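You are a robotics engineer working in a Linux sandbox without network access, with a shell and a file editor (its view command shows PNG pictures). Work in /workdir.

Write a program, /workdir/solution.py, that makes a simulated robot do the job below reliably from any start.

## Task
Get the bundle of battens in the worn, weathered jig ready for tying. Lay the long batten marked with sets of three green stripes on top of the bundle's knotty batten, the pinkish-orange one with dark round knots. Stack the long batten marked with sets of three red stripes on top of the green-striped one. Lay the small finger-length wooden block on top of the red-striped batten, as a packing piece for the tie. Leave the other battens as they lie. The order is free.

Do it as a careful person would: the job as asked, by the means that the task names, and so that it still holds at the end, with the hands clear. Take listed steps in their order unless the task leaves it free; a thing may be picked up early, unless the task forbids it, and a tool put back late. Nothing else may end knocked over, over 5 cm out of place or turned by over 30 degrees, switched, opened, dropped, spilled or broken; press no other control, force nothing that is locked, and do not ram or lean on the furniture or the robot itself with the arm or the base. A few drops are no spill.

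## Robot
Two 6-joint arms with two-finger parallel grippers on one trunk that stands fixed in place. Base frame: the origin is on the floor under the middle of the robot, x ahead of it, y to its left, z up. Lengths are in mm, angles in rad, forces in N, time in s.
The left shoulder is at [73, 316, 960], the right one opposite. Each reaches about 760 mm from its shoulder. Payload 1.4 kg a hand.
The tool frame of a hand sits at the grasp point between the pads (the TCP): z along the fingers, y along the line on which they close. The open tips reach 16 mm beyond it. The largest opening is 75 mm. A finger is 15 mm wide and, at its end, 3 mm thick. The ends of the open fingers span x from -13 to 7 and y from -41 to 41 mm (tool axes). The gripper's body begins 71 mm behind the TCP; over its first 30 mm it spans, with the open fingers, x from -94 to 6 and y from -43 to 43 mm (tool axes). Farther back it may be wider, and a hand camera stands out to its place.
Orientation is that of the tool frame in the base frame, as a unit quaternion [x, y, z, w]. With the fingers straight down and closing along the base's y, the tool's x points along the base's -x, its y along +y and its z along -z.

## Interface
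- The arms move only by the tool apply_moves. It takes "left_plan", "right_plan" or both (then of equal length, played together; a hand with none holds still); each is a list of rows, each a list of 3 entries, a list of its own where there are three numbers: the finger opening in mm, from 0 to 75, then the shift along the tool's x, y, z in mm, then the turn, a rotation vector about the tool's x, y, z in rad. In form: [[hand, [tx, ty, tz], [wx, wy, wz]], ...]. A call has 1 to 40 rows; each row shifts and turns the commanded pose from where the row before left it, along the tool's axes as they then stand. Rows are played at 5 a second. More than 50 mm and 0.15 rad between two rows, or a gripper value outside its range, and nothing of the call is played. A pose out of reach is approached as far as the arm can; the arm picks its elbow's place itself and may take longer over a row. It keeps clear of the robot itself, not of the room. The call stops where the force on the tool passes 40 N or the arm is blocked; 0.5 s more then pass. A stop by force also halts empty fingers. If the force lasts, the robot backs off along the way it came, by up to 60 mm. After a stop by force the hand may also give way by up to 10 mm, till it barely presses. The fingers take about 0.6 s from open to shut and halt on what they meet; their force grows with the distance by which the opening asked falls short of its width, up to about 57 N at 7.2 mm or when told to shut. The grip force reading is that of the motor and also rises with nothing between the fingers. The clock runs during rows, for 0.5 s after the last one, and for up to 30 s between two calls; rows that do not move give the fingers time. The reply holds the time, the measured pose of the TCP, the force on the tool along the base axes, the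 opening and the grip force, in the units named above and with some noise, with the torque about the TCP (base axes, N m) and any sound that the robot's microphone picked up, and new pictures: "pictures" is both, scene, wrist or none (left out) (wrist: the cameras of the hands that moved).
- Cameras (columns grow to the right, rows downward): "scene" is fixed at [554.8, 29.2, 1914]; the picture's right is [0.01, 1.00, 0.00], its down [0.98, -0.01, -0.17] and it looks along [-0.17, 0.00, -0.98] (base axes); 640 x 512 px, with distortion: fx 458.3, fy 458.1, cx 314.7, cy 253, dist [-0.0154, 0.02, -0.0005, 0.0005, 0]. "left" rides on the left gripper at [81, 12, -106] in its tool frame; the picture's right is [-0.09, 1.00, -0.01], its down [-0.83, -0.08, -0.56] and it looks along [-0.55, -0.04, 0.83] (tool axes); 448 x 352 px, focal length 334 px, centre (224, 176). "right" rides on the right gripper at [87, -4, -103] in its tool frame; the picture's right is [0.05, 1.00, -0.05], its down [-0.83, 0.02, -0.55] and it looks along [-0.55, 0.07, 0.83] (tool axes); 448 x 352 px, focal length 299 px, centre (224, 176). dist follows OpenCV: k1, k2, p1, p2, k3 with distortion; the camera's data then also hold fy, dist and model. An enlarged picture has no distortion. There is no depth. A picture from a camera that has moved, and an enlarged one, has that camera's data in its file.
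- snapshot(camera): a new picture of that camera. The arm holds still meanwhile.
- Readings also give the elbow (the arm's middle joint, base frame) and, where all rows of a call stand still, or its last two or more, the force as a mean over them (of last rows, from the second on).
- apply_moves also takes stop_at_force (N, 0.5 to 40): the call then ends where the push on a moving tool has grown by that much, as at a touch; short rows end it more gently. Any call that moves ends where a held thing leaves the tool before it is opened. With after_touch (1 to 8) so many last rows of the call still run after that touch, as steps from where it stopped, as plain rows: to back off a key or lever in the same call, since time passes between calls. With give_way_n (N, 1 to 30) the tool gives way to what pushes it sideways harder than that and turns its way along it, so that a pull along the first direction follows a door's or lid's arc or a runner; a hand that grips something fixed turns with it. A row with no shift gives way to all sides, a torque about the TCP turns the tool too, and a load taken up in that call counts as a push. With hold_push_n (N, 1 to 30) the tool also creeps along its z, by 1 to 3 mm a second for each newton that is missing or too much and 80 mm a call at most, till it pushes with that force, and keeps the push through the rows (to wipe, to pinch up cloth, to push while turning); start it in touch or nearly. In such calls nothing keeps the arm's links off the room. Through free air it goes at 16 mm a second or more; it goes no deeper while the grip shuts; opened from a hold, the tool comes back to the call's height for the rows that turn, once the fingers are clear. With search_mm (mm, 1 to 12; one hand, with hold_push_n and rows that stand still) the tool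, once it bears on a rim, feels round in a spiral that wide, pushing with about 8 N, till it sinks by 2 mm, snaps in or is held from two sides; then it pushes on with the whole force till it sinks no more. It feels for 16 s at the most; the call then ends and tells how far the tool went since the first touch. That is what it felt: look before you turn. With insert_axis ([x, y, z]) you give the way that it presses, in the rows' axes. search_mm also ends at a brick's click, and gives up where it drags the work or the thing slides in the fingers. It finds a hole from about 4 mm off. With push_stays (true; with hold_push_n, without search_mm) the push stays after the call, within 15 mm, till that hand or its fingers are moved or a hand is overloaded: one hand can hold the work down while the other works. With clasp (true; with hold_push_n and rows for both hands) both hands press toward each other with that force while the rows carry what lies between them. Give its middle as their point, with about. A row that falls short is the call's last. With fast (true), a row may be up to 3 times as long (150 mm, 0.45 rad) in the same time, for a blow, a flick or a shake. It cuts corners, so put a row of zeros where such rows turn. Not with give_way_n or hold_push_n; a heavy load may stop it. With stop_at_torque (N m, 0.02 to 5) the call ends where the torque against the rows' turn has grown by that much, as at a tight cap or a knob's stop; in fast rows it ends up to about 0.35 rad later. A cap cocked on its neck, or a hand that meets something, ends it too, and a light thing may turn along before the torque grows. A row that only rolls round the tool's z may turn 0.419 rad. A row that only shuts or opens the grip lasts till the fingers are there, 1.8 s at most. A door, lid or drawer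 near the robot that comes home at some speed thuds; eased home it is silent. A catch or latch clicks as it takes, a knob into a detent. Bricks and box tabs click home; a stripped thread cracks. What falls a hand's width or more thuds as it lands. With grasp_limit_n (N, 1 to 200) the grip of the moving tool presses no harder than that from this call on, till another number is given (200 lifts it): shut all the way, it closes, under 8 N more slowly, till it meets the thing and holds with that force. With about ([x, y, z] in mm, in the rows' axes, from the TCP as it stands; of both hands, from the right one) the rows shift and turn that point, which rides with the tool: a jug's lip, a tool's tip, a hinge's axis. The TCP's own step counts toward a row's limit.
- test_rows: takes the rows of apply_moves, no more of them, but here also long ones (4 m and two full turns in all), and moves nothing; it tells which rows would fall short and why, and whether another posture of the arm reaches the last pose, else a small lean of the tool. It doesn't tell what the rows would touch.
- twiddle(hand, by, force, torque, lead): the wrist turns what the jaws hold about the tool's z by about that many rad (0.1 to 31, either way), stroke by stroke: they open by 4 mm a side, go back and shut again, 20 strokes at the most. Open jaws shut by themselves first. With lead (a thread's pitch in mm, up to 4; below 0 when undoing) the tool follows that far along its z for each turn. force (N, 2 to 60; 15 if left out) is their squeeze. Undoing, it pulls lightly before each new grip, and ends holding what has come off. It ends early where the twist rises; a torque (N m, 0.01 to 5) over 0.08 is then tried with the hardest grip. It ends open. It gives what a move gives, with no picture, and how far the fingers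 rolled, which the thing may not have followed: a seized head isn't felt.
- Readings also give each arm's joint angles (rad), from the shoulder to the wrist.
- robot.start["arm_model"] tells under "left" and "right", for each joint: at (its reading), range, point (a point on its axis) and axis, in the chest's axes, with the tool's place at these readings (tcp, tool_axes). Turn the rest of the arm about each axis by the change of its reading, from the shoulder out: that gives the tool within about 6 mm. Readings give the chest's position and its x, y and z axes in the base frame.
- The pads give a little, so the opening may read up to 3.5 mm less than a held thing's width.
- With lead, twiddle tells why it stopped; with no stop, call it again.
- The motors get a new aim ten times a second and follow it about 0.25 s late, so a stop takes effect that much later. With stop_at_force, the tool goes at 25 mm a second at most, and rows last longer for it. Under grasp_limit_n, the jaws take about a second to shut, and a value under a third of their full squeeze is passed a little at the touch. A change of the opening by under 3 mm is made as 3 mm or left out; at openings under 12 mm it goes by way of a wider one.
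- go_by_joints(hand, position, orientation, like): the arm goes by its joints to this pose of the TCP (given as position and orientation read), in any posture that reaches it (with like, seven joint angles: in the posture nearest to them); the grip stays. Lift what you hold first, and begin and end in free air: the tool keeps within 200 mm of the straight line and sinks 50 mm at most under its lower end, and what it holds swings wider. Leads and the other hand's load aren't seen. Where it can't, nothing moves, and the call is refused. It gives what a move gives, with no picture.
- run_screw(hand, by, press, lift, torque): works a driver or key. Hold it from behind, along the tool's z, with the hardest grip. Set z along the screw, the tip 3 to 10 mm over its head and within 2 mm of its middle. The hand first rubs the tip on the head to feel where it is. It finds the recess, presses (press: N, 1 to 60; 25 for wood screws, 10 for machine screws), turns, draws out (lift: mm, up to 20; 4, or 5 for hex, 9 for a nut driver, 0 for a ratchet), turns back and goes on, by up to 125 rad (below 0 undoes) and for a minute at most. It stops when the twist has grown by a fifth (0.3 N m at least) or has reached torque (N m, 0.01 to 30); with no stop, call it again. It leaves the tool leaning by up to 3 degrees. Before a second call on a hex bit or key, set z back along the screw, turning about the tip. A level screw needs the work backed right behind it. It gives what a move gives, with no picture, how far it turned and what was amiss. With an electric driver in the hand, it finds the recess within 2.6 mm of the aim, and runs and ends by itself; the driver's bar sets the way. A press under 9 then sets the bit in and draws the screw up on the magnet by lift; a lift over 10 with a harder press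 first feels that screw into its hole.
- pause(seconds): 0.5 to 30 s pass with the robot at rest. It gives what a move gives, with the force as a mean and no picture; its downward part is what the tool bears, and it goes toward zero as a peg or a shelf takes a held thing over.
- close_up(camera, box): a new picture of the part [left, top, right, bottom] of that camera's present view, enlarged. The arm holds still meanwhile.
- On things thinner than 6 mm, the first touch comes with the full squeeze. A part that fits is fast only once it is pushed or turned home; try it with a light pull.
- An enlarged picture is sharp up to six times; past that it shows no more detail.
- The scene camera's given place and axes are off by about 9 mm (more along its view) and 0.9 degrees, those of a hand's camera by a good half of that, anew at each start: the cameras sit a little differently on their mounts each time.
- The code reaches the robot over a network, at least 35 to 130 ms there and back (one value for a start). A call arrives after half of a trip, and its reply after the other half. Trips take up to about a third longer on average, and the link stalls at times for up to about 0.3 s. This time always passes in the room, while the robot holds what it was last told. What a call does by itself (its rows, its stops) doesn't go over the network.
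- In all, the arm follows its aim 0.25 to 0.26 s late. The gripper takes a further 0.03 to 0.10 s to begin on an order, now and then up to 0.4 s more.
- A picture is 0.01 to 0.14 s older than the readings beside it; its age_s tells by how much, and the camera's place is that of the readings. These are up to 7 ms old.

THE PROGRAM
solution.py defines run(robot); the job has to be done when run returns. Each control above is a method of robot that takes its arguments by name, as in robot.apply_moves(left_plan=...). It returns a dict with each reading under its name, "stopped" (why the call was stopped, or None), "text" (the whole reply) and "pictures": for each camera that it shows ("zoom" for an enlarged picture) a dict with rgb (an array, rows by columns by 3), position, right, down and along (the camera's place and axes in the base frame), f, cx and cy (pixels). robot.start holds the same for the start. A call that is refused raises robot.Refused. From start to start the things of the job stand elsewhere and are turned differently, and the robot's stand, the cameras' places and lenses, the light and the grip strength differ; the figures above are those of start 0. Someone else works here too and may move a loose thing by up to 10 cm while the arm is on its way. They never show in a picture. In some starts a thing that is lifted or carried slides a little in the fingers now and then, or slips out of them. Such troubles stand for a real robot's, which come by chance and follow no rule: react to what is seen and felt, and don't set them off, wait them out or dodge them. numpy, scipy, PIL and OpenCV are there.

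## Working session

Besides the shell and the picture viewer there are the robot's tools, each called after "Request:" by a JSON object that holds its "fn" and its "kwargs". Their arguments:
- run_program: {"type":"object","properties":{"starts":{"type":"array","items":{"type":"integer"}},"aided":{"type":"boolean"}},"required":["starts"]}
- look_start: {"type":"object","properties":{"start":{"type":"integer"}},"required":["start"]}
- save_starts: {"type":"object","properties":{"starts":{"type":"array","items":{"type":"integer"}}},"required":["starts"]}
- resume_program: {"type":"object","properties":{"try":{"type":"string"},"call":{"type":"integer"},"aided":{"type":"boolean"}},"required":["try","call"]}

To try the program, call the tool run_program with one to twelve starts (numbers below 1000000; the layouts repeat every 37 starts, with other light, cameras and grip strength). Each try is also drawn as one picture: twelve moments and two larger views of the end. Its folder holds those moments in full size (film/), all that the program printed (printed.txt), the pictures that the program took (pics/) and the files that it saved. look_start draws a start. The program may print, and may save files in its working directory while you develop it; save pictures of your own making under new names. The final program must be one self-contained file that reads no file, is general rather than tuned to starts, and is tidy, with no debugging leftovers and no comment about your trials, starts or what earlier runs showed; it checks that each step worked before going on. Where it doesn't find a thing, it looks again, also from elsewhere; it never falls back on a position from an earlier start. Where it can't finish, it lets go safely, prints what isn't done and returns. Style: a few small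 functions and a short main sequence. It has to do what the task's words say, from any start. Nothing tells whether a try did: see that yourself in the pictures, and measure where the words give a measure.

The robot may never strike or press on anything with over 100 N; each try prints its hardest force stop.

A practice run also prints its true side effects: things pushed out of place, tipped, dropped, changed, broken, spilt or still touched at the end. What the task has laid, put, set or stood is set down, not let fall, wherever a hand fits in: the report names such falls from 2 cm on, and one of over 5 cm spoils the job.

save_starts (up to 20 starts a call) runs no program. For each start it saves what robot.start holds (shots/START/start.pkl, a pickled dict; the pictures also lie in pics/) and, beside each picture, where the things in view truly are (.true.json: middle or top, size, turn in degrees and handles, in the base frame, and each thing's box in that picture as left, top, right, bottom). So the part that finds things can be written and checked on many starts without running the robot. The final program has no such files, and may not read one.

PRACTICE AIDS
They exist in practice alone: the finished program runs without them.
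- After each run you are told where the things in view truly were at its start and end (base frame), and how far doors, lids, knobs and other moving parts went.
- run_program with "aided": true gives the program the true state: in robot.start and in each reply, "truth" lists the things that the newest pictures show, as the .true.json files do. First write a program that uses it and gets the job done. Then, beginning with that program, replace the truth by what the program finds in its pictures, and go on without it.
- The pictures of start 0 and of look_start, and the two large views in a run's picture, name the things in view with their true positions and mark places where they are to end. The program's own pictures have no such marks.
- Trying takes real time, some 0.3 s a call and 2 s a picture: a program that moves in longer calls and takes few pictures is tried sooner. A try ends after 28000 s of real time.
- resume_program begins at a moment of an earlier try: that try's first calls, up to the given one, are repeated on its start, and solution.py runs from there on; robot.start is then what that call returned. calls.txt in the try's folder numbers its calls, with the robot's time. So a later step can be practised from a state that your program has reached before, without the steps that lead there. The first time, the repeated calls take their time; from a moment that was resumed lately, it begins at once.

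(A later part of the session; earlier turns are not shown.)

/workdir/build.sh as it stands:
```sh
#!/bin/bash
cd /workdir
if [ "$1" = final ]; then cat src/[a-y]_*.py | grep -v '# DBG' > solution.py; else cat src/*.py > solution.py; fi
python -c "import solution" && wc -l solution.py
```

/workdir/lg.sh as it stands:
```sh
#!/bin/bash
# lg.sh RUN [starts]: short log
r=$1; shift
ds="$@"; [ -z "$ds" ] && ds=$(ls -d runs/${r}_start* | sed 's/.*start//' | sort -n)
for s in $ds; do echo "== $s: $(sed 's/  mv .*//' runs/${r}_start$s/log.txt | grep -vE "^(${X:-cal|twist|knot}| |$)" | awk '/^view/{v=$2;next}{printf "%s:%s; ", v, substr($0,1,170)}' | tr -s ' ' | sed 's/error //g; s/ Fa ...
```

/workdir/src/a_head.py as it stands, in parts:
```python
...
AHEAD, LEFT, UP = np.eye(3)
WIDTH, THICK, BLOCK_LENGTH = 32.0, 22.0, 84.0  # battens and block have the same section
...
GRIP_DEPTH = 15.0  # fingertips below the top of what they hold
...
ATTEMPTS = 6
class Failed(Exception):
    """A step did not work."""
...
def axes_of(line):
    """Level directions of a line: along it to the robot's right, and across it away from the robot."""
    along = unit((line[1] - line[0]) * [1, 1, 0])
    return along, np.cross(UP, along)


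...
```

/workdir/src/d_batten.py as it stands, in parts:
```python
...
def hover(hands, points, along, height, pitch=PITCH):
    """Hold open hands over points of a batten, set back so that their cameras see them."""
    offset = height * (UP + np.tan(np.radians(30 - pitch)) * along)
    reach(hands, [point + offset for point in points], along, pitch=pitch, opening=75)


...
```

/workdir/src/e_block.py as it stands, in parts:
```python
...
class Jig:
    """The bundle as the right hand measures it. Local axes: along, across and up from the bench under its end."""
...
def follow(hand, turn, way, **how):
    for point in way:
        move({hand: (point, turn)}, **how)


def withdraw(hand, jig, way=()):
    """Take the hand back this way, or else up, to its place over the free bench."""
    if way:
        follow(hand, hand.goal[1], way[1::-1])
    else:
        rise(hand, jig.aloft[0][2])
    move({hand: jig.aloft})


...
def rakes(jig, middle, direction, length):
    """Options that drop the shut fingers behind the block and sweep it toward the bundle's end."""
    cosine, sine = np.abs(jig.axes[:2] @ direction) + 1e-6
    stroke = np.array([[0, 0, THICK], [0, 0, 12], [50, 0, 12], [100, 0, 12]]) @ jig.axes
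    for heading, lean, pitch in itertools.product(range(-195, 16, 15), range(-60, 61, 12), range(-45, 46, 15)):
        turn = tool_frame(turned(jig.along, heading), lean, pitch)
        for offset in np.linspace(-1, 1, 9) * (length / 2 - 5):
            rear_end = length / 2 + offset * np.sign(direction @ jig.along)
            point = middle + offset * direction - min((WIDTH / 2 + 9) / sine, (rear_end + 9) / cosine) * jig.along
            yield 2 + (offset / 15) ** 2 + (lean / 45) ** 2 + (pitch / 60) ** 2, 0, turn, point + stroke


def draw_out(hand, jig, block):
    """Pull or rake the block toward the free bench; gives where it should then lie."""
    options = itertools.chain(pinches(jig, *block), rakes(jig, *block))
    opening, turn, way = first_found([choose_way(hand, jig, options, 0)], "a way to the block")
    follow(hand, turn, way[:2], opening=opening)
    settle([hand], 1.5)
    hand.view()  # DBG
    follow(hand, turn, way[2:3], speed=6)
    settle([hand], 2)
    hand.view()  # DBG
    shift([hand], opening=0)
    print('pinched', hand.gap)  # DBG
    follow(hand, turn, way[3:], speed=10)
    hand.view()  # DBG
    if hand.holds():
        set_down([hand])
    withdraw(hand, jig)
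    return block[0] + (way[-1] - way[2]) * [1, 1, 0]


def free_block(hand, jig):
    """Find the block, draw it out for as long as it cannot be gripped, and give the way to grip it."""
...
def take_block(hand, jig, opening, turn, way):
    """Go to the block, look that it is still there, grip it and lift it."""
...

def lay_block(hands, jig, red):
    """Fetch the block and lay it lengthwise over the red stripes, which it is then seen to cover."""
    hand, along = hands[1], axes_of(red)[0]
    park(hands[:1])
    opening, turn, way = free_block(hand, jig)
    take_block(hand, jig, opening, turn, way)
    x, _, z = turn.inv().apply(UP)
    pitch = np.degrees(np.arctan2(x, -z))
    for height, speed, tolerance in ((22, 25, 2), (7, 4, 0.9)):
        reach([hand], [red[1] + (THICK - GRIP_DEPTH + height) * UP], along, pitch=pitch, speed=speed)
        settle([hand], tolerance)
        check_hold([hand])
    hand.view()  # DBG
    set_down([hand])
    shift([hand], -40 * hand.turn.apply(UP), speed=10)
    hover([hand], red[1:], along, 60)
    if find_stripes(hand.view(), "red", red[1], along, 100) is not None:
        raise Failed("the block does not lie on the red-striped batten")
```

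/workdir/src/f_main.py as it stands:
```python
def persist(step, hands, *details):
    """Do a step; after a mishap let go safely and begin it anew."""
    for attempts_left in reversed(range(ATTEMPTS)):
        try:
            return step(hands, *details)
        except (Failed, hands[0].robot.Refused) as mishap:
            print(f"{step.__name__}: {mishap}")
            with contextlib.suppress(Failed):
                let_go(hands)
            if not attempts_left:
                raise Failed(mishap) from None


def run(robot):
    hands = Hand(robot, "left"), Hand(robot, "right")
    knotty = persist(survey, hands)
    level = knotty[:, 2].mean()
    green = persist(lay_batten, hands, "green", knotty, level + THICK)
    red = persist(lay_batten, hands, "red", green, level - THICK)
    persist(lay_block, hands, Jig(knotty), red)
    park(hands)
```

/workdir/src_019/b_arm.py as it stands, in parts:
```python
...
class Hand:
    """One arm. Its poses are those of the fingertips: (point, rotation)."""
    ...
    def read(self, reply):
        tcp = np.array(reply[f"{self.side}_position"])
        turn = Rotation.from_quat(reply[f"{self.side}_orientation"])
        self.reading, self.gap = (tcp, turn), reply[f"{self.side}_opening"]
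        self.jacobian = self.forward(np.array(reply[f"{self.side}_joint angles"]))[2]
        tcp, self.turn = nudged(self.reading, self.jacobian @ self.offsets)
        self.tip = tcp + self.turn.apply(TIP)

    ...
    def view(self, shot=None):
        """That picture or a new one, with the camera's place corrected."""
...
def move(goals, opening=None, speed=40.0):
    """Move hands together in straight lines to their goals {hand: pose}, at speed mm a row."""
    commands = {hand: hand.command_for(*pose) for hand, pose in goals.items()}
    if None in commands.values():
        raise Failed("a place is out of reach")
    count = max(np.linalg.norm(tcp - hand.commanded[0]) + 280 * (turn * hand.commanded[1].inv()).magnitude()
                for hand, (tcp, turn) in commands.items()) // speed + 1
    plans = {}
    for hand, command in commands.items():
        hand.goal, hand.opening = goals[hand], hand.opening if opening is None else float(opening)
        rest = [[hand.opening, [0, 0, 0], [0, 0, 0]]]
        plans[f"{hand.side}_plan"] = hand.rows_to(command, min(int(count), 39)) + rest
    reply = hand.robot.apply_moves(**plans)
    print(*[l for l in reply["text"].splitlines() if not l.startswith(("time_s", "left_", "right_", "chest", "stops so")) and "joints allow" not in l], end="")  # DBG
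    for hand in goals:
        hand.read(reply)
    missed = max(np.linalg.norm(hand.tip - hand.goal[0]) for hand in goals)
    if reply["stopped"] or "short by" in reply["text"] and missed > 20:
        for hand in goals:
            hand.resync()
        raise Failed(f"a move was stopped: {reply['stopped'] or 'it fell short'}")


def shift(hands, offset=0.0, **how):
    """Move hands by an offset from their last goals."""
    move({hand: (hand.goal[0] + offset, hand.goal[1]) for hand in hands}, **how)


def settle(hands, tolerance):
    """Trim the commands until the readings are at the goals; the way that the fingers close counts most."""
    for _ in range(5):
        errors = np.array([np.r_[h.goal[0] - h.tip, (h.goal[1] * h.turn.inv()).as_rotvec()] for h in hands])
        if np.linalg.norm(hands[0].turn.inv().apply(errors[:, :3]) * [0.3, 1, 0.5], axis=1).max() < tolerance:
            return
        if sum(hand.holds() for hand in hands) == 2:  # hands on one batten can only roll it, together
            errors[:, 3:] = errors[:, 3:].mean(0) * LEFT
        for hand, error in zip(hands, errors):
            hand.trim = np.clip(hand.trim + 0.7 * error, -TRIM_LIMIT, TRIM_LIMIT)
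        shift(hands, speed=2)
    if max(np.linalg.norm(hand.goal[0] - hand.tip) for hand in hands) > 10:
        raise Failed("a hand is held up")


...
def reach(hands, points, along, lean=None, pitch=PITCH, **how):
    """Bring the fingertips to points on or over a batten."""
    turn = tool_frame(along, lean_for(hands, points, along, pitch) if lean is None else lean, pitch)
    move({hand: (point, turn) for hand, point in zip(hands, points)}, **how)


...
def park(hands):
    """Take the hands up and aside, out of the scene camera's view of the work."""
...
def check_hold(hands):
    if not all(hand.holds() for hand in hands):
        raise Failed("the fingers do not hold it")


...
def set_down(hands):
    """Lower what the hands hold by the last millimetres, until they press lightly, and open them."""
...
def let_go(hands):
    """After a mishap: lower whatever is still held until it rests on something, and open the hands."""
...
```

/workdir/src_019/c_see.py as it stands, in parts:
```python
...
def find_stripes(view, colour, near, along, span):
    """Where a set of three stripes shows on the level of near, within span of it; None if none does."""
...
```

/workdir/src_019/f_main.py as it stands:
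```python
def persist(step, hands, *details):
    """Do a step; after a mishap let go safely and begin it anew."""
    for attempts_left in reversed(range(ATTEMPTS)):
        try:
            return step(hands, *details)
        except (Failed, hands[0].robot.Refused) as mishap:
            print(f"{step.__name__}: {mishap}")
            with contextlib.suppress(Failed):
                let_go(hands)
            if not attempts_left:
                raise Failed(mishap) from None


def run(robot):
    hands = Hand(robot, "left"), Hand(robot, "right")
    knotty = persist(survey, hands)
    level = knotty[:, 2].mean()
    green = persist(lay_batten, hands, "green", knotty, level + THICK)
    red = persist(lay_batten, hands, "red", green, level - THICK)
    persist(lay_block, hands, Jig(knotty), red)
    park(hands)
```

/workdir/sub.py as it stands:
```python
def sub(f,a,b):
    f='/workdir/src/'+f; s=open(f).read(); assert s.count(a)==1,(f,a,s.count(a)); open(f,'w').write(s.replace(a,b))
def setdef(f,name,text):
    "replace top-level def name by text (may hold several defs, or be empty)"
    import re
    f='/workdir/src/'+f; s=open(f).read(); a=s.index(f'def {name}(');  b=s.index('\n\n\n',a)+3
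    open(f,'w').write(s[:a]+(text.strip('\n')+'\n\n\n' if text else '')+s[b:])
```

```bash
cd /workdir && cat > ed.py <<'E'
from sub import *
sub('e_block.py','yield 2 + (offset / 15)','yield 2 + 4 * cosine ** 6 + (offset / 15)')
sub('e_block.py','way[1::-1])\n    else','way[-2::-1])\n    else')
sub('e_block.py','''        set_down([hand])
    withdraw(hand, jig)''','''        set_down([hand])
    withdraw(hand, jig, () if opening else way)''')
setdef('e_block.py','lay_block','''
def carry_block(hand, grasp_turn, point, along):
    """Set the held block down lengthwise on this point of a batten, as level as it lay when it was gripped."""
    x, _, z = grasp_turn.inv().apply(UP)
    pitch = np.degrees(np.arctan2(x, -z))
    for height, speed, tolerance in ((22, 25, 2), (7, 4, 0.9)):
        check_hold([hand])
        reach([hand], [point + (THICK - GRIP_DEPTH + height) * UP], along, pitch=pitch, speed=speed)
        settle([hand], tolerance)
    check_hold([hand])
    hand.view()  # DBG
    set_down([hand])
    shift([hand], -40 * hand.turn.apply(UP), speed=10)


def stripes_show(hand, point, along):
    """Whether the red stripes at this point can be seen from above."""
    for height in (60, 80):
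        hover([hand], [point], along, height)
        if find_stripes(hand.view(), "red", point, along, 100) is not None:
            return True
    return False


def lay_block(hands, jig, red):
    """Fetch the block and lay it on the red stripes until it is seen to cover them."""
    hand, point, along = hands[1], red[1], axes_of(red)[0]
    park(hands)
    for _ in range(ATTEMPTS):
        if not stripes_show(hand, point, along):
            return
        opening, turn, way = free_block(hand, jig)
        take_block(hand, jig, opening, turn, way)
        carry_block(hand, turn, point, along)
    raise Failed("the block does not lie on the red-striped batten")
''')
open('src/f_main.py','w').write('''# ---------------------------------------------------------------- job

def persist(step, hands, *details):
    """Do a step; after a mishap let go safely and begin it anew."""
    for _ in range(ATTEMPTS):
        try:
            return step(hands, *details)
        except Failed as mishap:
            print(f"{step.__name__}: {mishap}")
            with contextlib.suppress(Failed):
                let_go(hands)
    raise Failed(f"{step.__name__} was given up")


def run(robot):
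    hands = Hand(robot, "left"), Hand(robot, "right")
    undone = ["green-striped batten on the knotty one", "red-striped batten on the green one", "block on top"]
    try:
        knotty = persist(survey, hands)
        level = knotty[:, 2].mean()
        green = persist(lay_batten, hands, "green", knotty, level + THICK)
        undone.pop(0)
        red = persist(lay_batten, hands, "red", green, level - THICK)
        undone.pop(0)
        persist(lay_block, hands, Jig(knotty), red)
    except Failed:
        print("Not done:", "; ".join(undone))
    with contextlib.suppress(Failed):
        persist(park, hands)
''')
sub('b_arm.py','''    reply = hand.robot.apply_moves(**plans)
''','''    try:
        reply = hand.robot.apply_moves(**plans)
    except hand.robot.Refused as refusal:
        reply = dict(hand.robot.pause(seconds=0.5), stopped=str(refusal))
''')
E
python ed.py && ./build.sh
```

```text
889 solution.py
```

Request:
{"fn": "run_program", "kwargs": {"starts": [5,14,31,35,18,6,22,34]}}

```text
start 5: the program ran to its end; ended at 342 s after 241 calls; force stops 0; side effects: none; picture: runs/021_start5/film.png
truly, at the start (base frame, mm): green-marked batten middle [496.0, 392.0, 894.0], turned -90.0 degrees; knotty batten middle [428.0, 379.0, 872.0], turned -91.0 degrees; red-marked batten middle [556.0, 383.0, 850.0], turned -90.0 degrees; short batten end middle [495.0, -254.0, 790.0], turned 24.0 degrees; wooden batten middle [428.0, 383.0, 850.0], turned -91.0 degrees; wooden batten middle [461.0, 382.0, 872.0], turned -91.0 degrees; wooden batten middle [461.0, 379.0, 850.0], turned -91.0 degrees; wooden batten middle [493.0, 393.0, 872.0], turned -91.0 degrees; wooden batten middle [493.0, 375.0, 850.0], turned -91.0 degrees
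truly, at the end (base frame, mm): green-marked batten middle [429.0, 389.0, 894.0], turned -91.0 degrees; knotty batten middle [428.0, 379.0, 872.0], turned -91.0 degrees; red-marked batten middle [431.0, 390.0, 916.0], turned -91.0 degrees; short batten end middle [420.0, -134.0, 938.0], turned 88.0 degrees; wooden batten middle [428.0, 383.0, 850.0], turned -91.0 degrees; wooden batten middle [461.0, 382.0, 872.0], turned -91.0 degrees; wooden batten middle [461.0, 379.0, 850.0], turned -91.0 degrees; wooden batten middle [493.0, 393.0, 872.0], turned -91.0 degrees; wooden batten middle [493.0, 375.0, 850.0], turned -91.0 degrees

start 14: the program ran to its end; ended at 338 s after 232 calls; force stops 0; side effects: none; picture: runs/021_start14/film.png
truly, at the start (base frame, mm): green-marked batten middle [505.0, 460.0, 878.0], turned -89.0 degrees; knotty batten middle [436.0, 446.0, 856.0], turned -90.0 degrees; red-marked batten middle [585.0, 493.0, 834.0], turned -87.0 degrees; short batten end middle [486.0, -172.0, 774.0], turned 53.0 degrees; wooden batten middle [436.0, 450.0, 834.0], turned -90.0 degrees; wooden batten middle [469.0, 450.0, 856.0], turned -90.0 degrees; wooden batten middle [469.0, 447.0, 834.0], turned -90.0 degrees; wooden batten middle [502.0, 461.0, 856.0], turned -90.0 degrees; wooden batten middle [502.0, 443.0, 834.0], turned -90.0 degrees
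truly, at the end (base frame, mm): green-marked batten middle [438.0, 459.0, 878.0], turned -90.0 degrees; knotty batten middle [436.0, 446.0, 856.0], turned -90.0 degrees; red-marked batten middle [437.0, 458.0, 900.0], turned -90.0 degrees; short batten end middle [432.0, -66.0, 922.0], turned 88.0 degrees; wooden batten middle [436.0, 450.0, 834.0], turned -90.0 degrees; wooden batten middle [469.0, 450.0, 856.0], turned -90.0 degrees; wooden batten middle [469.0, 447.0, 834.0], turned -90.0 degrees; wooden batten middle [502.0, 461.0, 856.0], turned -90.0 degrees; wooden batten middle [502.0, 443.0, 834.0], turned -90.0 degrees

start 31: the program ran to its end; ended at 362 s after 249 calls; force stops 0; side effects: none; picture: runs/021_start31/film.png
truly, at the start (base frame, mm): green-marked batten middle [471.0, 453.0, 891.0], turned -85.0 degrees; knotty batten middle [404.0, 434.0, 869.0], turned -85.0 degrees; red-marked batten middle [569.0, 537.0, 847.0], turned -82.0 degrees; short batten end middle [533.0, -157.0, 787.0], turned -49.0 degrees; wooden batten middle [404.0, 438.0, 847.0], turned -85.0 degrees; wooden batten middle [437.0, 440.0, 869.0], turned -85.0 degrees; wooden batten middle [468.0, 454.0, 869.0], turned -85.0 degrees; wooden batten middle [470.0, 436.0, 847.0], turned -85.0 degrees
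truly, at the end (base frame, mm): green-marked batten middle [403.0, 446.0, 891.0], turned -85.0 degrees; knotty batten middle [404.0, 434.0, 869.0], turned -85.0 degrees; red-marked batten middle [403.0, 444.0, 913.0], turned -85.0 degrees; short batten end middle [445.0, -82.0, 935.0], turned -85.0 degrees; wooden batten middle [404.0, 438.0, 847.0], turned -85.0 degrees; wooden batten middle [436.0, 440.0, 869.0], turned -85.0 degrees; wooden batten middle [437.0, 437.0, 847.0], turned -85.0 degrees; wooden batten middle [472.0, 460.0, 869.0], turned -85.0 degrees; wooden batten middle [476.0, 442.0, 847.0], turned -85.0 degrees

start 35: the program ran to its end; ended at 354 s after 247 calls; force stops 0; side effects: none; picture: runs/021_start35/film.png
truly, at the start (base frame, mm): green-marked batten middle [565.0, 368.0, 882.0], turned -96.0 degrees; knotty batten middle [495.0, 362.0, 860.0], turned -97.0 degrees; red-marked batten middle [697.0, 378.0, 838.0], turned -101.0 degrees; short batten end middle [418.0, -215.0, 778.0], turned 42.0 degrees; wooden batten middle [496.0, 366.0, 838.0], turned -97.0 degrees; wooden batten middle [528.0, 362.0, 860.0], turned -97.0 degrees; wooden batten middle [528.0, 359.0, 838.0], turned -97.0 degrees; wooden batten middle [562.0, 370.0, 860.0], turned -97.0 degrees; wooden batten middle [560.0, 351.0, 838.0], turned -97.0 degrees
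truly, at the end (base frame, mm): green-marked batten middle [498.0, 377.0, 882.0], turned -97.0 degrees; knotty batten middle [495.0, 362.0, 860.0], turned -97.0 degrees; red-marked batten middle [497.0, 377.0, 904.0], turned -97.0 degrees; short batten end middle [434.0, -147.0, 926.0], turned 82.0 degrees; wooden batten middle [496.0, 366.0, 838.0], turned -97.0 degrees; wooden batten middle [528.0, 363.0, 860.0], turned -97.0 degrees; wooden batten middle [561.0, 370.0, 860.0], turned -97.0 degrees

start 18: the program ran to its end; ended at 308 s after 219 calls; force stops 0; side effects: none; picture: runs/021_start18/film.png
truly, at the start (base frame, mm): green-marked batten middle [539.0, 417.0, 885.0], turned -90.0 degrees; knotty batten middle [471.0, 404.0, 863.0], turned -91.0 degrees; red-marked batten middle [630.0, 445.0, 841.0], turned -90.0 degrees; short batten end middle [426.0, -171.0, 781.0], turned -130.0 degrees; wooden batten middle [471.0, 408.0, 841.0], turned -91.0 degrees; wooden batten middle [503.0, 407.0, 863.0], turned -91.0 degrees; wooden batten middle [503.0, 404.0, 841.0], turned -91.0 degrees; wooden batten middle [536.0, 418.0, 863.0], turned -91.0 degrees; wooden batten middle [536.0, 400.0, 841.0], turned -91.0 degrees
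truly, at the end (base frame, mm): green-marked batten middle [472.0, 418.0, 885.0], turned -91.0 degrees; knotty batten middle [471.0, 404.0, 863.0], turned -91.0 degrees; red-marked batten middle [472.0, 419.0, 907.0], turned -91.0 degrees; short batten end middle [465.0, -90.0, 929.0], turned -92.0 degrees; wooden batten middle [471.0, 408.0, 841.0], turned -91.0 degrees; wooden batten middle [503.0, 407.0, 863.0], turned -91.0 degrees; wooden batten middle [536.0, 418.0, 863.0], turned -91.0 degrees; wooden batten middle [536.0, 400.0, 841.0], turned -91.0 degrees

start 6: the program ran to its end; ended at 245 s after 178 calls; force stops 0; side effects: none; picture: runs/021_start6/film.png
truly, at the start (base frame, mm): green-marked batten middle [531.0, 343.0, 882.0], turned -96.0 degrees; knotty batten middle [462.0, 338.0, 860.0], turned -97.0 degrees; red-marked batten middle [590.0, 328.0, 838.0], turned -96.0 degrees; short batten end middle [417.0, -297.0, 778.0], turned 78.0 degrees; wooden batten middle [462.0, 342.0, 838.0], turned -97.0 degrees; wooden batten middle [495.0, 338.0, 860.0], turned -97.0 degrees; wooden batten middle [494.0, 334.0, 838.0], turned -97.0 degrees; wooden batten middle [529.0, 345.0, 860.0], turned -97.0 degrees; wooden batten middle [527.0, 327.0, 838.0], turned -97.0 degrees
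truly, at the end (base frame, mm): green-marked batten middle [465.0, 349.0, 882.0], turned -97.0 degrees; knotty batten middle [462.0, 338.0, 860.0], turned -97.0 degrees; red-marked batten middle [464.0, 347.0, 904.0], turned -97.0 degrees; short batten end middle [400.0, -173.0, 926.0], turned 82.0 degrees; wooden batten middle [462.0, 342.0, 838.0], turned -97.0 degrees; wooden batten middle [495.0, 338.0, 860.0], turned -97.0 degrees; wooden batten middle [494.0, 334.0, 838.0], turned -97.0 degrees; wooden batten middle [529.0, 345.0, 860.0], turned -97.0 degrees; wooden batten middle [527.0, 327.0, 838.0], turned -97.0 degrees

start 22: the program ran to its end; ended at 251 s after 183 calls; force stops 0; side effects: none; picture: runs/021_start22/film.png
truly, at the start (base frame, mm): green-marked batten middle [550.0, 382.0, 892.0], turned -91.0 degrees; knotty batten middle [482.0, 370.0, 870.0], turned -92.0 degrees; red-marked batten middle [622.0, 292.0, 848.0], turned -91.0 degrees; short batten end middle [427.0, -240.0, 788.0], turned 96.0 degrees; wooden batten middle [482.0, 374.0, 848.0], turned -92.0 degrees; wooden batten middle [515.0, 373.0, 870.0], turned -92.0 degrees; wooden batten middle [515.0, 369.0, 848.0], turned -92.0 degrees; wooden batten middle [548.0, 383.0, 870.0], turned -92.0 degrees; wooden batten middle [547.0, 365.0, 848.0], turned -92.0 degrees
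truly, at the end (base frame, mm): green-marked batten middle [484.0, 384.0, 892.0], turned -92.0 degrees; knotty batten middle [482.0, 370.0, 870.0], turned -92.0 degrees; red-marked batten middle [482.0, 381.0, 914.0], turned -92.0 degrees; short batten end middle [466.0, -144.0, 936.0], turned 87.0 degrees; wooden batten middle [482.0, 374.0, 848.0], turned -92.0 degrees; wooden batten middle [515.0, 373.0, 870.0], turned -92.0 degrees; wooden batten middle [548.0, 383.0, 870.0], turned -92.0 degrees; wooden batten middle [547.0, 365.0, 848.0], turned -92.0 degrees

start 34: the program ran to its end; ended at 255 s after 193 calls; force stops 0; side effects: none; picture: runs/021_start34/film.png
truly, at the start (base frame, mm): green-marked batten middle [514.0, 419.0, 892.0], turned -88.0 degrees; knotty batten middle [446.0, 404.0, 870.0], turned -89.0 degrees; red-marked batten middle [607.0, 386.0, 848.0], turned -87.0 degrees; short batten end middle [445.0, -292.0, 788.0], turned -167.0 degrees; wooden batten middle [446.0, 408.0, 848.0], turned -89.0 degrees; wooden batten middle [479.0, 409.0, 870.0], turned -89.0 degrees; wooden batten middle [479.0, 405.0, 848.0], turned -89.0 degrees; wooden batten middle [511.0, 421.0, 870.0], turned -89.0 degrees; wooden batten middle [512.0, 402.0, 848.0], turned -89.0 degrees
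truly, at the end (base frame, mm): green-marked batten middle [446.0, 418.0, 892.0], turned -89.0 degrees; knotty batten middle [446.0, 404.0, 870.0], turned -89.0 degrees; red-marked batten middle [449.0, 416.0, 914.0], turned -89.0 degrees; short batten end middle [453.0, -112.0, 936.0], turned -90.0 degrees; wooden batten middle [446.0, 408.0, 848.0], turned -89.0 degrees; wooden batten middle [479.0, 409.0, 870.0], turned -89.0 degrees; wooden batten middle [511.0, 421.0, 870.0], turned -89.0 degrees; wooden batten middle [512.0, 402.0, 848.0], turned -89.0 degrees
```

```bash
cd /workdir && X='cal|twist|knot|gaps|way75|error|relook|gap|way58' N=900 ./lg.sh 021; grep -n "mv" runs/021_start31/log.txt | sed -n '/draw_out/p' | cut -c1-150 | head -24
```

```text
== 5: 52:block [-24.5 69.6] 114.0 82; 52:way0 [100. -0.] 12.9 2 75 [-67. 102. 22.] hlp [-60. -24. -15.] low 59.0; 54:pinched 0.0; 56:block [-10.4 36.6] 124.0 60; 57:block [-18.1 47. ] 122.0 80; 57:way70 [128. -17.] 5.7 7 50 [-20. 38. 8.] hlp [154. 0. 42.] low 31.0; 59:pinched 31.2; 61:block [82. 23.] 158.0 80; 
== 6: 50:block [-15.4 30.6] 174.0 76; 50:way70 [125. -1.] 1.4 17 25 [-12. 27. 10.] hlp [-170. 10. 38.] low 33.0; 52:pinched 31.3; 54:block [107. 24.2] 5.0 80; 
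== 14: 53:block [-38. 50.8] 142.0 79; 54:block [-38.6 50.7] 142.0 79; 54:way70 [149. -21.] 6.8 7 50 [-28. 39. 8.] hlp [166. 0. 42.] low 31.0; 56:pinched 31.3; 58:block [95.1 15.4] 166.0 79; 
== 18: 52:block [-64.8 -38.1] 144.0 67; 52:way0 [100. 0.] 3.4 17 175 [-107. -38. 22.] hlp [ 0. 24. 0.] low 62.0; 54:pinched 0.0; 56:block [ 16.7 -30.1] 138.0 76; 
== 22: 50:block [-46.4 -35.4] 8.0 77; 50:way70 [156. 65.] 4.6 4 50 [-42. -32. 8.] hlp [172. -0. 42.] low 31.0; 52:pinched 31.1; 54:block [105.7 32. ] 173.0 81; 
== 31: 56:block [-55.1 75.4] 37.0 74; 56:way70 [163. -65.] 8.1 5 75 [-47. 86. 10.] hlp [-167. -10. 38.] low 33.0; 58:pinched 31.3; 60:block [75.7 6.2] 179.0 79; 61:block [75. 7.] 180.0 78; 
== 34: 50:block [ 41.4 -13. ] 96.0 81; 50:way70 [69. 43.] 1.5 16 25 [ 39. -20. 10.] hlp [-68. 10. -45.] low 31.0; 52:pinched 31.3; 54:block [101.4 33.7] 113.0 78; 
== 35: 52:block [-64.5 -20.5] 135.0 49; 52:way0 [100. -0.] 3.2 16 175 [-100. -20. 22.] hlp [-0. 36. -0.] low 57.0; 54:pinched 0.0; 56:block [-51.5 5. ] 153.0 63; 57:block [-52.2 5.1] 153.0 61; 57:way70 [162. 25.] 4.2 3 75 [-49. 4. 8.] hlp [153. 0. 42.] low 31.0; 59:pinched 31.3; 61:block [97.7 32.4] 156.0 80; 
214:  mv follow<draw_out<free_block | r [ 516. -266.  819.] e[0.9 2.7 0.8] r[-0.4 -0.4  0.9] t[0. 0. 0.] ln10 g69.8
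215:  mv follow<draw_out<free_block | r [ 548. -192.  819.] e[ 2.5 -2.1  2.7] r[-0.4 -0.9  0.7] t[0. 0. 0.] ln10 g69.8
216:  mv shift<settle<draw_out | r [ 548. -192.  819.] e[-0.9 -0.  -6. ] r[ 0.2  0.5 -0.1] t[-2.  1. -2.] ln10 g69.8
217:  mv shift<settle<draw_out | r [ 548. -192.  819.] e[-1.4 -0.  -6.4] r[ 0.2  0.7 -0.2] t[-1.  1.  2.] ln10 g69.8
218:  mv shift<settle<draw_out | r [ 548. -192.  819.] e[-1.5  0.5 -4.3] r[ 0.2  0.7 -0.2] t[-0.  1.  7.] ln10 g69.8
219:  mv shift<settle<draw_out | r [ 548. -192.  819.] e[-0.6  0.7 -1.5] r[-0.   0.3  0.2] t[ 1.  1. 10.] ln10 g69.8
221:  mv follow<draw_out<free_block | r [ 545. -164.  784.] e[ 2.  -3.2  4.6] r[-0.3 -0.6  0.3] t[ 1.  1. 10.] ln10 g69.8
222:  mv shift<settle<draw_out | r [ 545. -164.  784.] e[ 2.3 -3.   4.4] r[-0.5 -1.   0.2] t[-1.  3.  7.] ln10 g69.8
223:  mv shift<settle<draw_out | r [ 545. -164.  784.] e[ 2.3 -3.   4.3] r[-0.4 -0.8 -0.2] t[-2.  5.  3.] ln10 g69.8
224:  mv shift<settle<draw_out | r [ 545. -164.  784.] e[ 2.3 -2.8  4.2] r[-0.4 -0.8 -0.3] t[-4.  7.  0.] ln10 g69.8
225:  mv shift<settle<draw_out | r [ 545. -164.  784.] e[ 2.3 -2.9  3.9] r[-0.3 -0.2 -0.3] t[-5.  9. -3.] ln10 g69.8
226:  mv shift<settle<draw_out | r [ 545. -164.  784.] e[ 2.4 -2.9  3.8] r[-0.4 -0.5 -0.4] t[-7. 10. -5.] ln10 g69.8
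228:  mv shift<draw_out<free_block | r [ 545. -164.  784.] e[-1.  -2.3  0.7] r[-0.3  0.8 -0.4] t[-7. 10. -5.] ln10 g31.3
230:  mv follow<draw_out<free_block | r [ 534. -248.  791.] e[-2.8 13.6 -1.7] r[1.5 0.7 0.1] t[-7. 10. -5.] ln10 g31.3
231:  mv follow<draw_out<free_block | r [ 497. -332.  791.] e[-0.6 13.3 -1.1] r[1.7 0.4 0.1] t[-7. 10. -5.] ln10 g31.3
233:  mv shift<set_down<draw_out | r [ 497. -332.  784.] e[-0.7 13.1  5.4] r[1.7 0.4 0.1] t[-7. 10. -5.] ln10 g31.3
234:  mv shift<set_down<draw_out | r [ 497. -332.  784.] e[ 1.9 14.5  7. ] r[ 1.7 -0.4  0.3] t[-7. 10. -5.] ln10 g45.4
235:  mv rise<withdraw<draw_out | r [ 497. -335.  787.] e[1.5 4.1 3.2] r[ 0.6 -0.2  0. ] t[0. 0. 0.] ln10 g45.4
236:  mv withdraw<draw_out<free_block | r [ 495. -326.  954.] e[ 0.7  1.4 -8.7] r[0.7 1.2 0. ] t[0. 0. 0.] ln0 g45.4
```

```bash
cd /workdir && for s in 5 14 35 22 6 18 34; do echo == $s; grep -E "mv|pinched" runs/021_start$s/log.txt | sed -n '/draw_out\|pinched/p' | awk '/pinched/{skip=1} /withdraw<draw_out<free/{if(skip){skip=0;next}} !skip' | sed 's/  mv \(...\)[^|]*| r \[[^]]*\]/\1/; s/ r\[[^]]*\]//; s/ ln.*//' | tr -s ' ' | tr '\n' ';'; echo; done
```

```text
== 5
fol e[ 1. -3.9 4.2] t[0. 0. 0.];fol e[-3.5 -1. -6.6] t[0. 0. 0.];shi e[ 0.4 -0.6 -1.4] t[2. 1. 5.];fol e[ 4.3 -1.6 10.1] t[2. 1. 5.];shi e[ 1.9 -0.6 3.2] t[-1. 2. -2.];shi e[ 1.9 -0.6 3.2] t[-1. 2. -2.];fol e[-0.4 -2.1 0. ] t[-1. 2. -2.];fol e[-3.2 -2.4 -4.4] t[-1. 2. -2.];shi e[ 0.8 -0.3 -3.7] t[2. 4. 1.];shi e[ 0.8 -0.4 -1.8] t[1. 4. 3.];fol e[ 4.6 -5.6 8.2] t[1. 4. 3.];shi e[ 2.5 -1.6 2.3] t[-2. 8. -3.];shi e[ 2.1 -1.2 2.3] t[-4. 9. -4.];shi e[ 2.1 -1.2 2.2] t[-5. 10. -6.];shi e[ 2.1 -1.2 2.2] t[-7. 10. -7.];shi e[ 2.1 -1.3 2.1] t[-8. 10. -9.];shi e[ 2.2 -0.1 3.4] t[-8. 10. -9.];
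== 14
fol e[ 2.7 -0.6 3.4] t[0. 0. 0.];fol e[-0.4 -0.3 -4.1] t[0. 0. 0.];shi e[-0.9 -0.7 -1.6] t[0. 0. 3.];fol e[ 4.3 -0.5 8. ] t[0. 0. 3.];shi e[1.7 0.2 3.6] t[-3. 1. -3.];shi e[1.7 0.2 3.6] t[-4. 0. -5.];shi e[ 2. -0.1 3.1] t[-5. 0. -8.];shi e[1.9 0.1 2.7] t[ -6. 0. -10.];shi e[1.9 0. 2.6] t[ -8. 0. -12.];shi e[-1.1 0.3 1.8] t[ -8. 0. -12.];
== 35
fol e[ 3.2 0.3 -0.4] t[0. 0. 0.];fol e[ 3.8 -0.1 -0.7] t[0. 0. 0.];shi e[ 1.8 1.2 -0.4] t[-3. 0. 1.];fol e[-2.5 -1.9 2.6] t[-3. 0. 1.];shi e[-2.5 -1.9 2.6] t[-3. 0. 1.];fol e[-0.2 -2.1 1.8] t[-3. 0. 1.];fol e[ 2.2 -2.2 -0.7] t[-3. 0. 1.];shi e[-1.5 -0.3 -0.8] t[-4. 2. 1.];fol e[-3.5 1.9 3.2] t[-4. 2. 1.];shi e[0.7 0.6 2.4] t[-2. 0. -1.];shi e[ 2.2 -1.5 2.1] t[-2. 0. -1.];
== 22
fol e[1. 1.5 2.6] t[0. 0. 0.];fol e[ 0.2 -0.4 -4.2] t[0. 0. 0.];shi e[ 0.1 -0. -1.7] t[-0. 0. 3.];fol e[ 2.8 -1.3 5.2] t[-0. 0. 3.];shi e[ 0.6 -0.5 3. ] t[-2. 1. -1.];shi e[ 2.7 -1.1 4.1] t[-2. 1. -1.];
== 6
fol e[-1.5 0.7 -0.7] t[0. 0. 0.];fol e[-5. 2.1 -7.9] t[0. 0. 0.];shi e[-0.3 -0.1 -1. ] t[ 3. -1. 6.];fol e[ 2.6 -1.7 2.8] t[ 3. -1. 6.];shi e[-0. -0.5 0.7] t[ 2. -0. 4.];shi e[0.5 0.3 1.5] t[ 2. -0. 4.];
== 18
fol e[ 1.5 1.3 -2.2] t[0. 0. 0.];fol e[ 0.5 3.2 -1.4] t[0. 0. 0.];fol e[-2.1 0.2 -1.5] t[0. 0. 0.];shi e[0.9 0.8 0.3] t[ 1. -0. 1.];shi e[0.9 0.8 0.3] t[ 1. -0. 1.];
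== 34
fol e[ 1.6 -4.3 2.8] t[0. 0. 0.];fol e[-1.4 -2.9 0.6] t[0. 0. 0.];shi e[-0.2 -0. 1.5] t[ 1. 2. -0.];fol e[-2.8 0.7 0.7] t[ 1. 2. -0.];shi e[-1.3 0.5 1.1] t[ 1. 2. -0.];
```

```bash
cd /workdir && cat > ed.py <<'E'
from sub import *
sub('b_arm.py','def settle(hands, tolerance):','def settle(hands, tolerance, rounds=5):')
sub('b_arm.py','for _ in range(5):\n        errors','for _ in range(rounds):\n        errors')
sub('e_block.py','''    settle([hand], 1.5)
    hand.view()  # DBG
    follow(hand, turn, way[2:3], speed=6)
    settle([hand], 2)
    hand.view()  # DBG
''','''    follow(hand, turn, way[2:3], speed=6)
    settle([hand], 2, rounds=1)  # the hand may be touching the bundle, which it must not push
''')
sub('b_arm.py','startswith(("time_s", "left_", "right_", "chest", "stops so"))','startswith(("time_s", "left_", "right_", "chest", "stops so"))')
E
python ed.py && ./build.sh && cat > ev.py <<'E'
# short report from printed.txt (if it holds the truth)
import sys,glob
for d in sorted(glob.glob(f'runs/{sys.argv[1]}_start*')): print(d, open(d+'/printed.txt').read()[:200])
E
ls runs/021_start5; tail -3 runs/021_start5/calls.txt | cut -c1-200
```

```text
886 solution.py
calls.txt
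film
film.png
log.txt
pics
printed.txt
solution.py
views.pkl
239 335.6 s snapshot
240 339.5 s apply_moves
241 341.7 s apply_moves
```

Request:
{"fn": "run_program", "kwargs": {"starts": [37,38,39,40,41,44,45,47,48,49,50,68]}}

```text
start 37: the program ran to its end; ended at 223 s after 162 calls; force stops 0; side effects: none; picture: runs/022_start37/film.png
truly, at the start (base frame, mm): green-marked batten middle [553.0, 357.0, 889.0], turned -96.0 degrees; knotty batten middle [484.0, 351.0, 867.0], turned -97.0 degrees; red-marked batten middle [612.0, 342.0, 845.0], turned -96.0 degrees; short batten end middle [561.0, -351.0, 785.0], turned 26.0 degrees; wooden batten middle [484.0, 355.0, 845.0], turned -97.0 degrees; wooden batten middle [517.0, 351.0, 867.0], turned -97.0 degrees; wooden batten middle [516.0, 348.0, 845.0], turned -97.0 degrees; wooden batten middle [551.0, 359.0, 867.0], turned -97.0 degrees; wooden batten middle [549.0, 340.0, 845.0], turned -97.0 degrees
truly, at the end (base frame, mm): green-marked batten middle [484.0, 364.0, 889.0], turned -97.0 degrees; knotty batten middle [484.0, 351.0, 867.0], turned -97.0 degrees; red-marked batten middle [485.0, 361.0, 911.0], turned -97.0 degrees; short batten end middle [421.0, -163.0, 933.0], turned 83.0 degrees; wooden batten middle [484.0, 355.0, 845.0], turned -97.0 degrees; wooden batten middle [517.0, 351.0, 867.0], turned -97.0 degrees; wooden batten middle [516.0, 348.0, 845.0], turned -97.0 degrees; wooden batten middle [550.0, 359.0, 867.0], turned -97.0 degrees; wooden batten middle [549.0, 340.0, 845.0], turned -97.0 degrees

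start 38: the program ran to its end; ended at 236 s after 186 calls; force stops 0; side effects: none; picture: runs/022_start38/film.png
truly, at the start (base frame, mm): green-marked batten middle [417.0, 445.0, 895.0], turned -84.0 degrees; knotty batten middle [350.0, 426.0, 873.0], turned -85.0 degrees; red-marked batten middle [477.0, 442.0, 851.0], turned -84.0 degrees; short batten end middle [563.0, -429.0, 791.0], turned 34.0 degrees; wooden batten middle [349.0, 430.0, 851.0], turned -85.0 degrees; wooden batten middle [382.0, 432.0, 873.0], turned -85.0 degrees; wooden batten middle [382.0, 429.0, 851.0], turned -85.0 degrees; wooden batten middle [414.0, 446.0, 873.0], turned -85.0 degrees; wooden batten middle [415.0, 428.0, 851.0], turned -85.0 degrees
truly, at the end (base frame, mm): green-marked batten middle [349.0, 440.0, 895.0], turned -85.0 degrees; knotty batten middle [350.0, 426.0, 873.0], turned -85.0 degrees; red-marked batten middle [351.0, 436.0, 917.0], turned -85.0 degrees; short batten end middle [393.0, -89.0, 939.0], turned 93.0 degrees; wooden batten middle [349.0, 430.0, 851.0], turned -85.0 degrees; wooden batten middle [382.0, 432.0, 873.0], turned -85.0 degrees; wooden batten middle [382.0, 429.0, 851.0], turned -85.0 degrees; wooden batten middle [414.0, 446.0, 873.0], turned -85.0 degrees; wooden batten middle [415.0, 428.0, 851.0], turned -85.0 degrees

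start 39: the simulator could not run this start; take another

start 40: the program ran to its end; ended at 356 s after 249 calls; force stops 0; side effects: none; picture: runs/022_start40/film.png
truly, at the start (base frame, mm): green-marked batten middle [616.0, 349.0, 886.0], turned -93.0 degrees; knotty batten middle [547.0, 339.0, 864.0], turned -93.0 degrees; red-marked batten middle [685.0, 354.0, 842.0], turned -94.0 degrees; short batten end middle [591.0, -581.0, 782.0], turned -101.0 degrees; wooden batten middle [547.0, 343.0, 842.0], turned -93.0 degrees; wooden batten middle [580.0, 341.0, 864.0], turned -93.0 degrees; wooden batten middle [580.0, 338.0, 842.0], turned -93.0 degrees; wooden batten middle [613.0, 351.0, 864.0], turned -93.0 degrees; wooden batten middle [612.0, 332.0, 842.0], turned -93.0 degrees
truly, at the end (base frame, mm): green-marked batten middle [548.0, 354.0, 886.0], turned -94.0 degrees; knotty batten middle [545.0, 339.0, 864.0], turned -93.0 degrees; red-marked batten middle [545.0, 353.0, 908.0], turned -93.0 degrees; short batten end middle [591.0, -581.0, 782.0], turned -101.0 degrees; wooden batten middle [547.0, 343.0, 842.0], turned -93.0 degrees

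start 41: the program ran to its end; ended at 214 s after 168 calls; force stops 0; side effects: none; picture: runs/022_start41/film.png
truly, at the start (base frame, mm): green-marked batten middle [511.0, 414.0, 888.0], turned -92.0 degrees; knotty batten middle [442.0, 403.0, 866.0], turned -92.0 degrees; red-marked batten middle [570.0, 404.0, 844.0], turned -92.0 degrees; short batten end middle [506.0, -468.0, 784.0], turned -27.0 degrees; wooden batten middle [442.0, 407.0, 844.0], turned -92.0 degrees; wooden batten middle [475.0, 406.0, 866.0], turned -92.0 degrees; wooden batten middle [474.0, 402.0, 844.0], turned -92.0 degrees; wooden batten middle [508.0, 416.0, 866.0], turned -92.0 degrees; wooden batten middle [507.0, 397.0, 844.0], turned -92.0 degrees
truly, at the end (base frame, mm): green-marked batten middle [443.0, 416.0, 888.0], turned -92.0 degrees; knotty batten middle [442.0, 403.0, 866.0], turned -92.0 degrees; red-marked batten middle [442.0, 416.0, 910.0], turned -92.0 degrees; short batten end middle [424.0, -107.0, 932.0], turned 88.0 degrees; wooden batten middle [442.0, 407.0, 844.0], turned -92.0 degrees; wooden batten middle [475.0, 406.0, 866.0], turned -92.0 degrees; wooden batten middle [508.0, 416.0, 866.0], turned -92.0 degrees; wooden batten middle [507.0, 397.0, 844.0], turned -92.0 degrees

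start 44: the program ran to its end; ended at 220 s after 164 calls; force stops 0; side effects: none; picture: runs/022_start44/film.png
truly, at the start (base frame, mm): green-marked batten middle [491.0, 482.0, 883.0], turned -87.0 degrees; knotty batten middle [423.0, 465.0, 861.0], turned -87.0 degrees; red-marked batten middle [551.0, 477.0, 839.0], turned -87.0 degrees; short batten end middle [516.0, -461.0, 779.0], turned 141.0 degrees; wooden batten middle [423.0, 469.0, 839.0], turned -87.0 degrees; wooden batten middle [456.0, 471.0, 861.0], turned -87.0 degrees; wooden batten middle [488.0, 484.0, 861.0], turned -87.0 degrees; wooden batten middle [489.0, 465.0, 839.0], turned -87.0 degrees
truly, at the end (base frame, mm): green-marked batten middle [423.0, 479.0, 883.0], turned -87.0 degrees; knotty batten middle [423.0, 465.0, 861.0], turned -87.0 degrees; red-marked batten middle [422.0, 476.0, 905.0], turned -87.0 degrees; short batten end middle [447.0, -46.0, 927.0], turned -87.0 degrees; wooden batten middle [423.0, 469.0, 839.0], turned -87.0 degrees; wooden batten middle [455.0, 471.0, 861.0], turned -87.0 degrees; wooden batten middle [456.0, 467.0, 839.0], turned -87.0 degrees; wooden batten middle [486.0, 484.0, 861.0], turned -87.0 degrees; wooden batten middle [489.0, 465.0, 839.0], turned -87.0 degrees

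start 45: the program ran to its end; ended at 231 s after 173 calls; force stops 0; side effects: none; picture: runs/022_start45/film.png
truly, at the start (base frame, mm): green-marked batten middle [564.0, 407.0, 877.0], turned -95.0 degrees; knotty batten middle [494.0, 401.0, 855.0], turned -96.0 degrees; red-marked batten middle [623.0, 393.0, 833.0], turned -95.0 degrees; short batten end middle [464.0, -318.0, 773.0], turned -178.0 degrees; wooden batten middle [495.0, 405.0, 833.0], turned -96.0 degrees; wooden batten middle [527.0, 401.0, 855.0], turned -96.0 degrees; wooden batten middle [561.0, 409.0, 855.0], turned -96.0 degrees; wooden batten middle [559.0, 391.0, 833.0], turned -96.0 degrees
truly, at the end (base frame, mm): green-marked batten middle [494.0, 415.0, 877.0], turned -96.0 degrees; knotty batten middle [494.0, 401.0, 855.0], turned -96.0 degrees; red-marked batten middle [496.0, 415.0, 899.0], turned -96.0 degrees; short batten end middle [444.0, -107.0, 921.0], turned -95.0 degrees; wooden batten middle [495.0, 405.0, 833.0], turned -96.0 degrees; wooden batten middle [527.0, 401.0, 855.0], turned -96.0 degrees; wooden batten middle [527.0, 398.0, 833.0], turned -96.0 degrees; wooden batten middle [561.0, 409.0, 855.0], turned -96.0 degrees; wooden batten middle [559.0, 391.0, 833.0], turned -96.0 degrees

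start 47: the program ran to its end; ended at 234 s after 172 calls; force stops 0; side effects: none; picture: runs/022_start47/film.png
truly, at the start (base frame, mm): green-marked batten middle [491.0, 452.0, 889.0], turned -85.0 degrees; knotty batten middle [424.0, 433.0, 867.0], turned -86.0 degrees; red-marked batten middle [552.0, 448.0, 845.0], turned -85.0 degrees; short batten end middle [502.0, -524.0, 785.0], turned 48.0 degrees; wooden batten middle [424.0, 437.0, 845.0], turned -86.0 degrees; wooden batten middle [457.0, 439.0, 867.0], turned -86.0 degrees; wooden batten middle [457.0, 436.0, 845.0], turned -86.0 degrees; wooden batten middle [488.0, 453.0, 867.0], turned -86.0 degrees; wooden batten middle [490.0, 435.0, 845.0], turned -86.0 degrees
truly, at the end (base frame, mm): green-marked batten middle [424.0, 449.0, 889.0], turned -86.0 degrees; knotty batten middle [424.0, 433.0, 867.0], turned -86.0 degrees; red-marked batten middle [425.0, 448.0, 911.0], turned -86.0 degrees; short batten end middle [468.0, -79.0, 933.0], turned -84.0 degrees; wooden batten middle [424.0, 437.0, 845.0], turned -86.0 degrees; wooden batten middle [457.0, 439.0, 867.0], turned -86.0 degrees; wooden batten middle [488.0, 453.0, 867.0], turned -86.0 degrees; wooden batten middle [490.0, 435.0, 845.0], turned -86.0 degrees

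start 48: the program ran to its end; ended at 207 s after 162 calls; force stops 0; side effects: none; picture: runs/022_start48/film.png
truly, at the start (base frame, mm): green-marked batten middle [497.0, 421.0, 885.0], turned -92.0 degrees; knotty batten middle [428.0, 410.0, 863.0], turned -92.0 degrees; red-marked batten middle [644.0, 375.0, 841.0], turned -93.0 degrees; short batten end middle [376.0, -390.0, 781.0], turned -30.0 degrees; wooden batten middle [428.0, 414.0, 841.0], turned -92.0 degrees; wooden batten middle [461.0, 412.0, 863.0], turned -92.0 degrees; wooden batten middle [461.0, 409.0, 841.0], turned -92.0 degrees; wooden batten middle [494.0, 422.0, 863.0], turned -92.0 degrees; wooden batten middle [494.0, 404.0, 841.0], turned -92.0 degrees
truly, at the end (base frame, mm): green-marked batten middle [430.0, 421.0, 885.0], turned -92.0 degrees; knotty batten middle [428.0, 410.0, 863.0], turned -92.0 degrees; red-marked batten middle [430.0, 419.0, 907.0], turned -92.0 degrees; short batten end middle [410.0, -109.0, 929.0], turned 87.0 degrees; wooden batten middle [428.0, 414.0, 841.0], turned -92.0 degrees; wooden batten middle [461.0, 412.0, 863.0], turned -92.0 degrees; wooden batten middle [461.0, 409.0, 841.0], turned -92.0 degrees; wooden batten middle [494.0, 422.0, 863.0], turned -92.0 degrees; wooden batten middle [494.0, 404.0, 841.0], turned -92.0 degrees

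start 49: the program ran to its end; ended at 216 s after 169 calls; force stops 0; side effects: none; picture: runs/022_start49/film.png
truly, at the start (base frame, mm): green-marked batten middle [528.0, 367.0, 882.0], turned -95.0 degrees; knotty batten middle [459.0, 360.0, 860.0], turned -96.0 degrees; red-marked batten middle [587.0, 352.0, 838.0], turned -95.0 degrees; short batten end middle [443.0, -379.0, 778.0], turned -5.0 degrees; wooden batten middle [459.0, 364.0, 838.0], turned -96.0 degrees; wooden batten middle [492.0, 360.0, 860.0], turned -96.0 degrees; wooden batten middle [491.0, 357.0, 838.0], turned -96.0 degrees; wooden batten middle [525.0, 368.0, 860.0], turned -96.0 degrees; wooden batten middle [524.0, 350.0, 838.0], turned -96.0 degrees
truly, at the end (base frame, mm): green-marked batten middle [461.0, 374.0, 882.0], turned -96.0 degrees; knotty batten middle [459.0, 360.0, 860.0], turned -96.0 degrees; red-marked batten middle [458.0, 371.0, 904.0], turned -96.0 degrees; short batten end middle [405.0, -153.0, 926.0], turned 84.0 degrees; wooden batten middle [459.0, 364.0, 838.0], turned -96.0 degrees; wooden batten middle [492.0, 360.0, 860.0], turned -96.0 degrees; wooden batten middle [491.0, 357.0, 838.0], turned -96.0 degrees; wooden batten middle [525.0, 368.0, 860.0], turned -96.0 degrees; wooden batten middle [524.0, 350.0, 838.0], turned -96.0 degrees

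start 50: the program ran to its end; ended at 216 s after 166 calls; force stops 0; side effects: none; picture: runs/022_start50/film.png
truly, at the start (base frame, mm): green-marked batten middle [468.0, 378.0, 885.0], turned -90.0 degrees; knotty batten middle [399.0, 365.0, 863.0], turned -91.0 degrees; red-marked batten middle [557.0, 475.0, 841.0], turned -92.0 degrees; short batten end middle [383.0, -469.0, 781.0], turned -93.0 degrees; wooden batten middle [399.0, 369.0, 841.0], turned -91.0 degrees; wooden batten middle [432.0, 369.0, 863.0], turned -91.0 degrees; wooden batten middle [465.0, 379.0, 863.0], turned -91.0 degrees; wooden batten middle [465.0, 361.0, 841.0], turned -91.0 degrees
truly, at the end (base frame, mm): green-marked batten middle [400.0, 377.0, 885.0], turned -91.0 degrees; knotty batten middle [399.0, 365.0, 863.0], turned -91.0 degrees; red-marked batten middle [399.0, 375.0, 907.0], turned -91.0 degrees; short batten end middle [388.0, -154.0, 929.0], turned 89.0 degrees; wooden batten middle [399.0, 369.0, 841.0], turned -91.0 degrees; wooden batten middle [432.0, 369.0, 863.0], turned -91.0 degrees; wooden batten middle [465.0, 379.0, 863.0], turned -91.0 degrees; wooden batten middle [465.0, 361.0, 841.0], turned -91.0 degrees

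start 68: the program ran to its end; ended at 362 s after 235 calls; force stops 0; side effects: none; picture: runs/022_start68/film.png
truly, at the start (base frame, mm): green-marked batten middle [471.0, 453.0, 884.0], turned -85.0 degrees; knotty batten middle [404.0, 434.0, 862.0], turned -85.0 degrees; red-marked batten middle [569.0, 537.0, 840.0], turned -82.0 degrees; short batten end middle [533.0, -157.0, 780.0], turned -49.0 degrees; wooden batten middle [404.0, 438.0, 840.0], turned -85.0 degrees; wooden batten middle [437.0, 440.0, 862.0], turned -85.0 degrees; wooden batten middle [468.0, 454.0, 862.0], turned -85.0 degrees; wooden batten middle [470.0, 436.0, 840.0], turned -85.0 degrees
truly, at the end (base frame, mm): green-marked batten middle [404.0, 447.0, 884.0], turned -85.0 degrees; knotty batten middle [404.0, 434.0, 862.0], turned -85.0 degrees; red-marked batten middle [402.0, 445.0, 906.0], turned -85.0 degrees; short batten end middle [533.0, -157.0, 780.0], turned -49.0 degrees; wooden batten middle [437.0, 440.0, 862.0], turned -85.0 degrees; wooden batten middle [437.0, 437.0, 840.0], turned -85.0 degrees; wooden batten middle [468.0, 454.0, 862.0], turned -85.0 degrees; wooden batten middle [470.0, 436.0, 840.0], turned -85.0 degrees
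```

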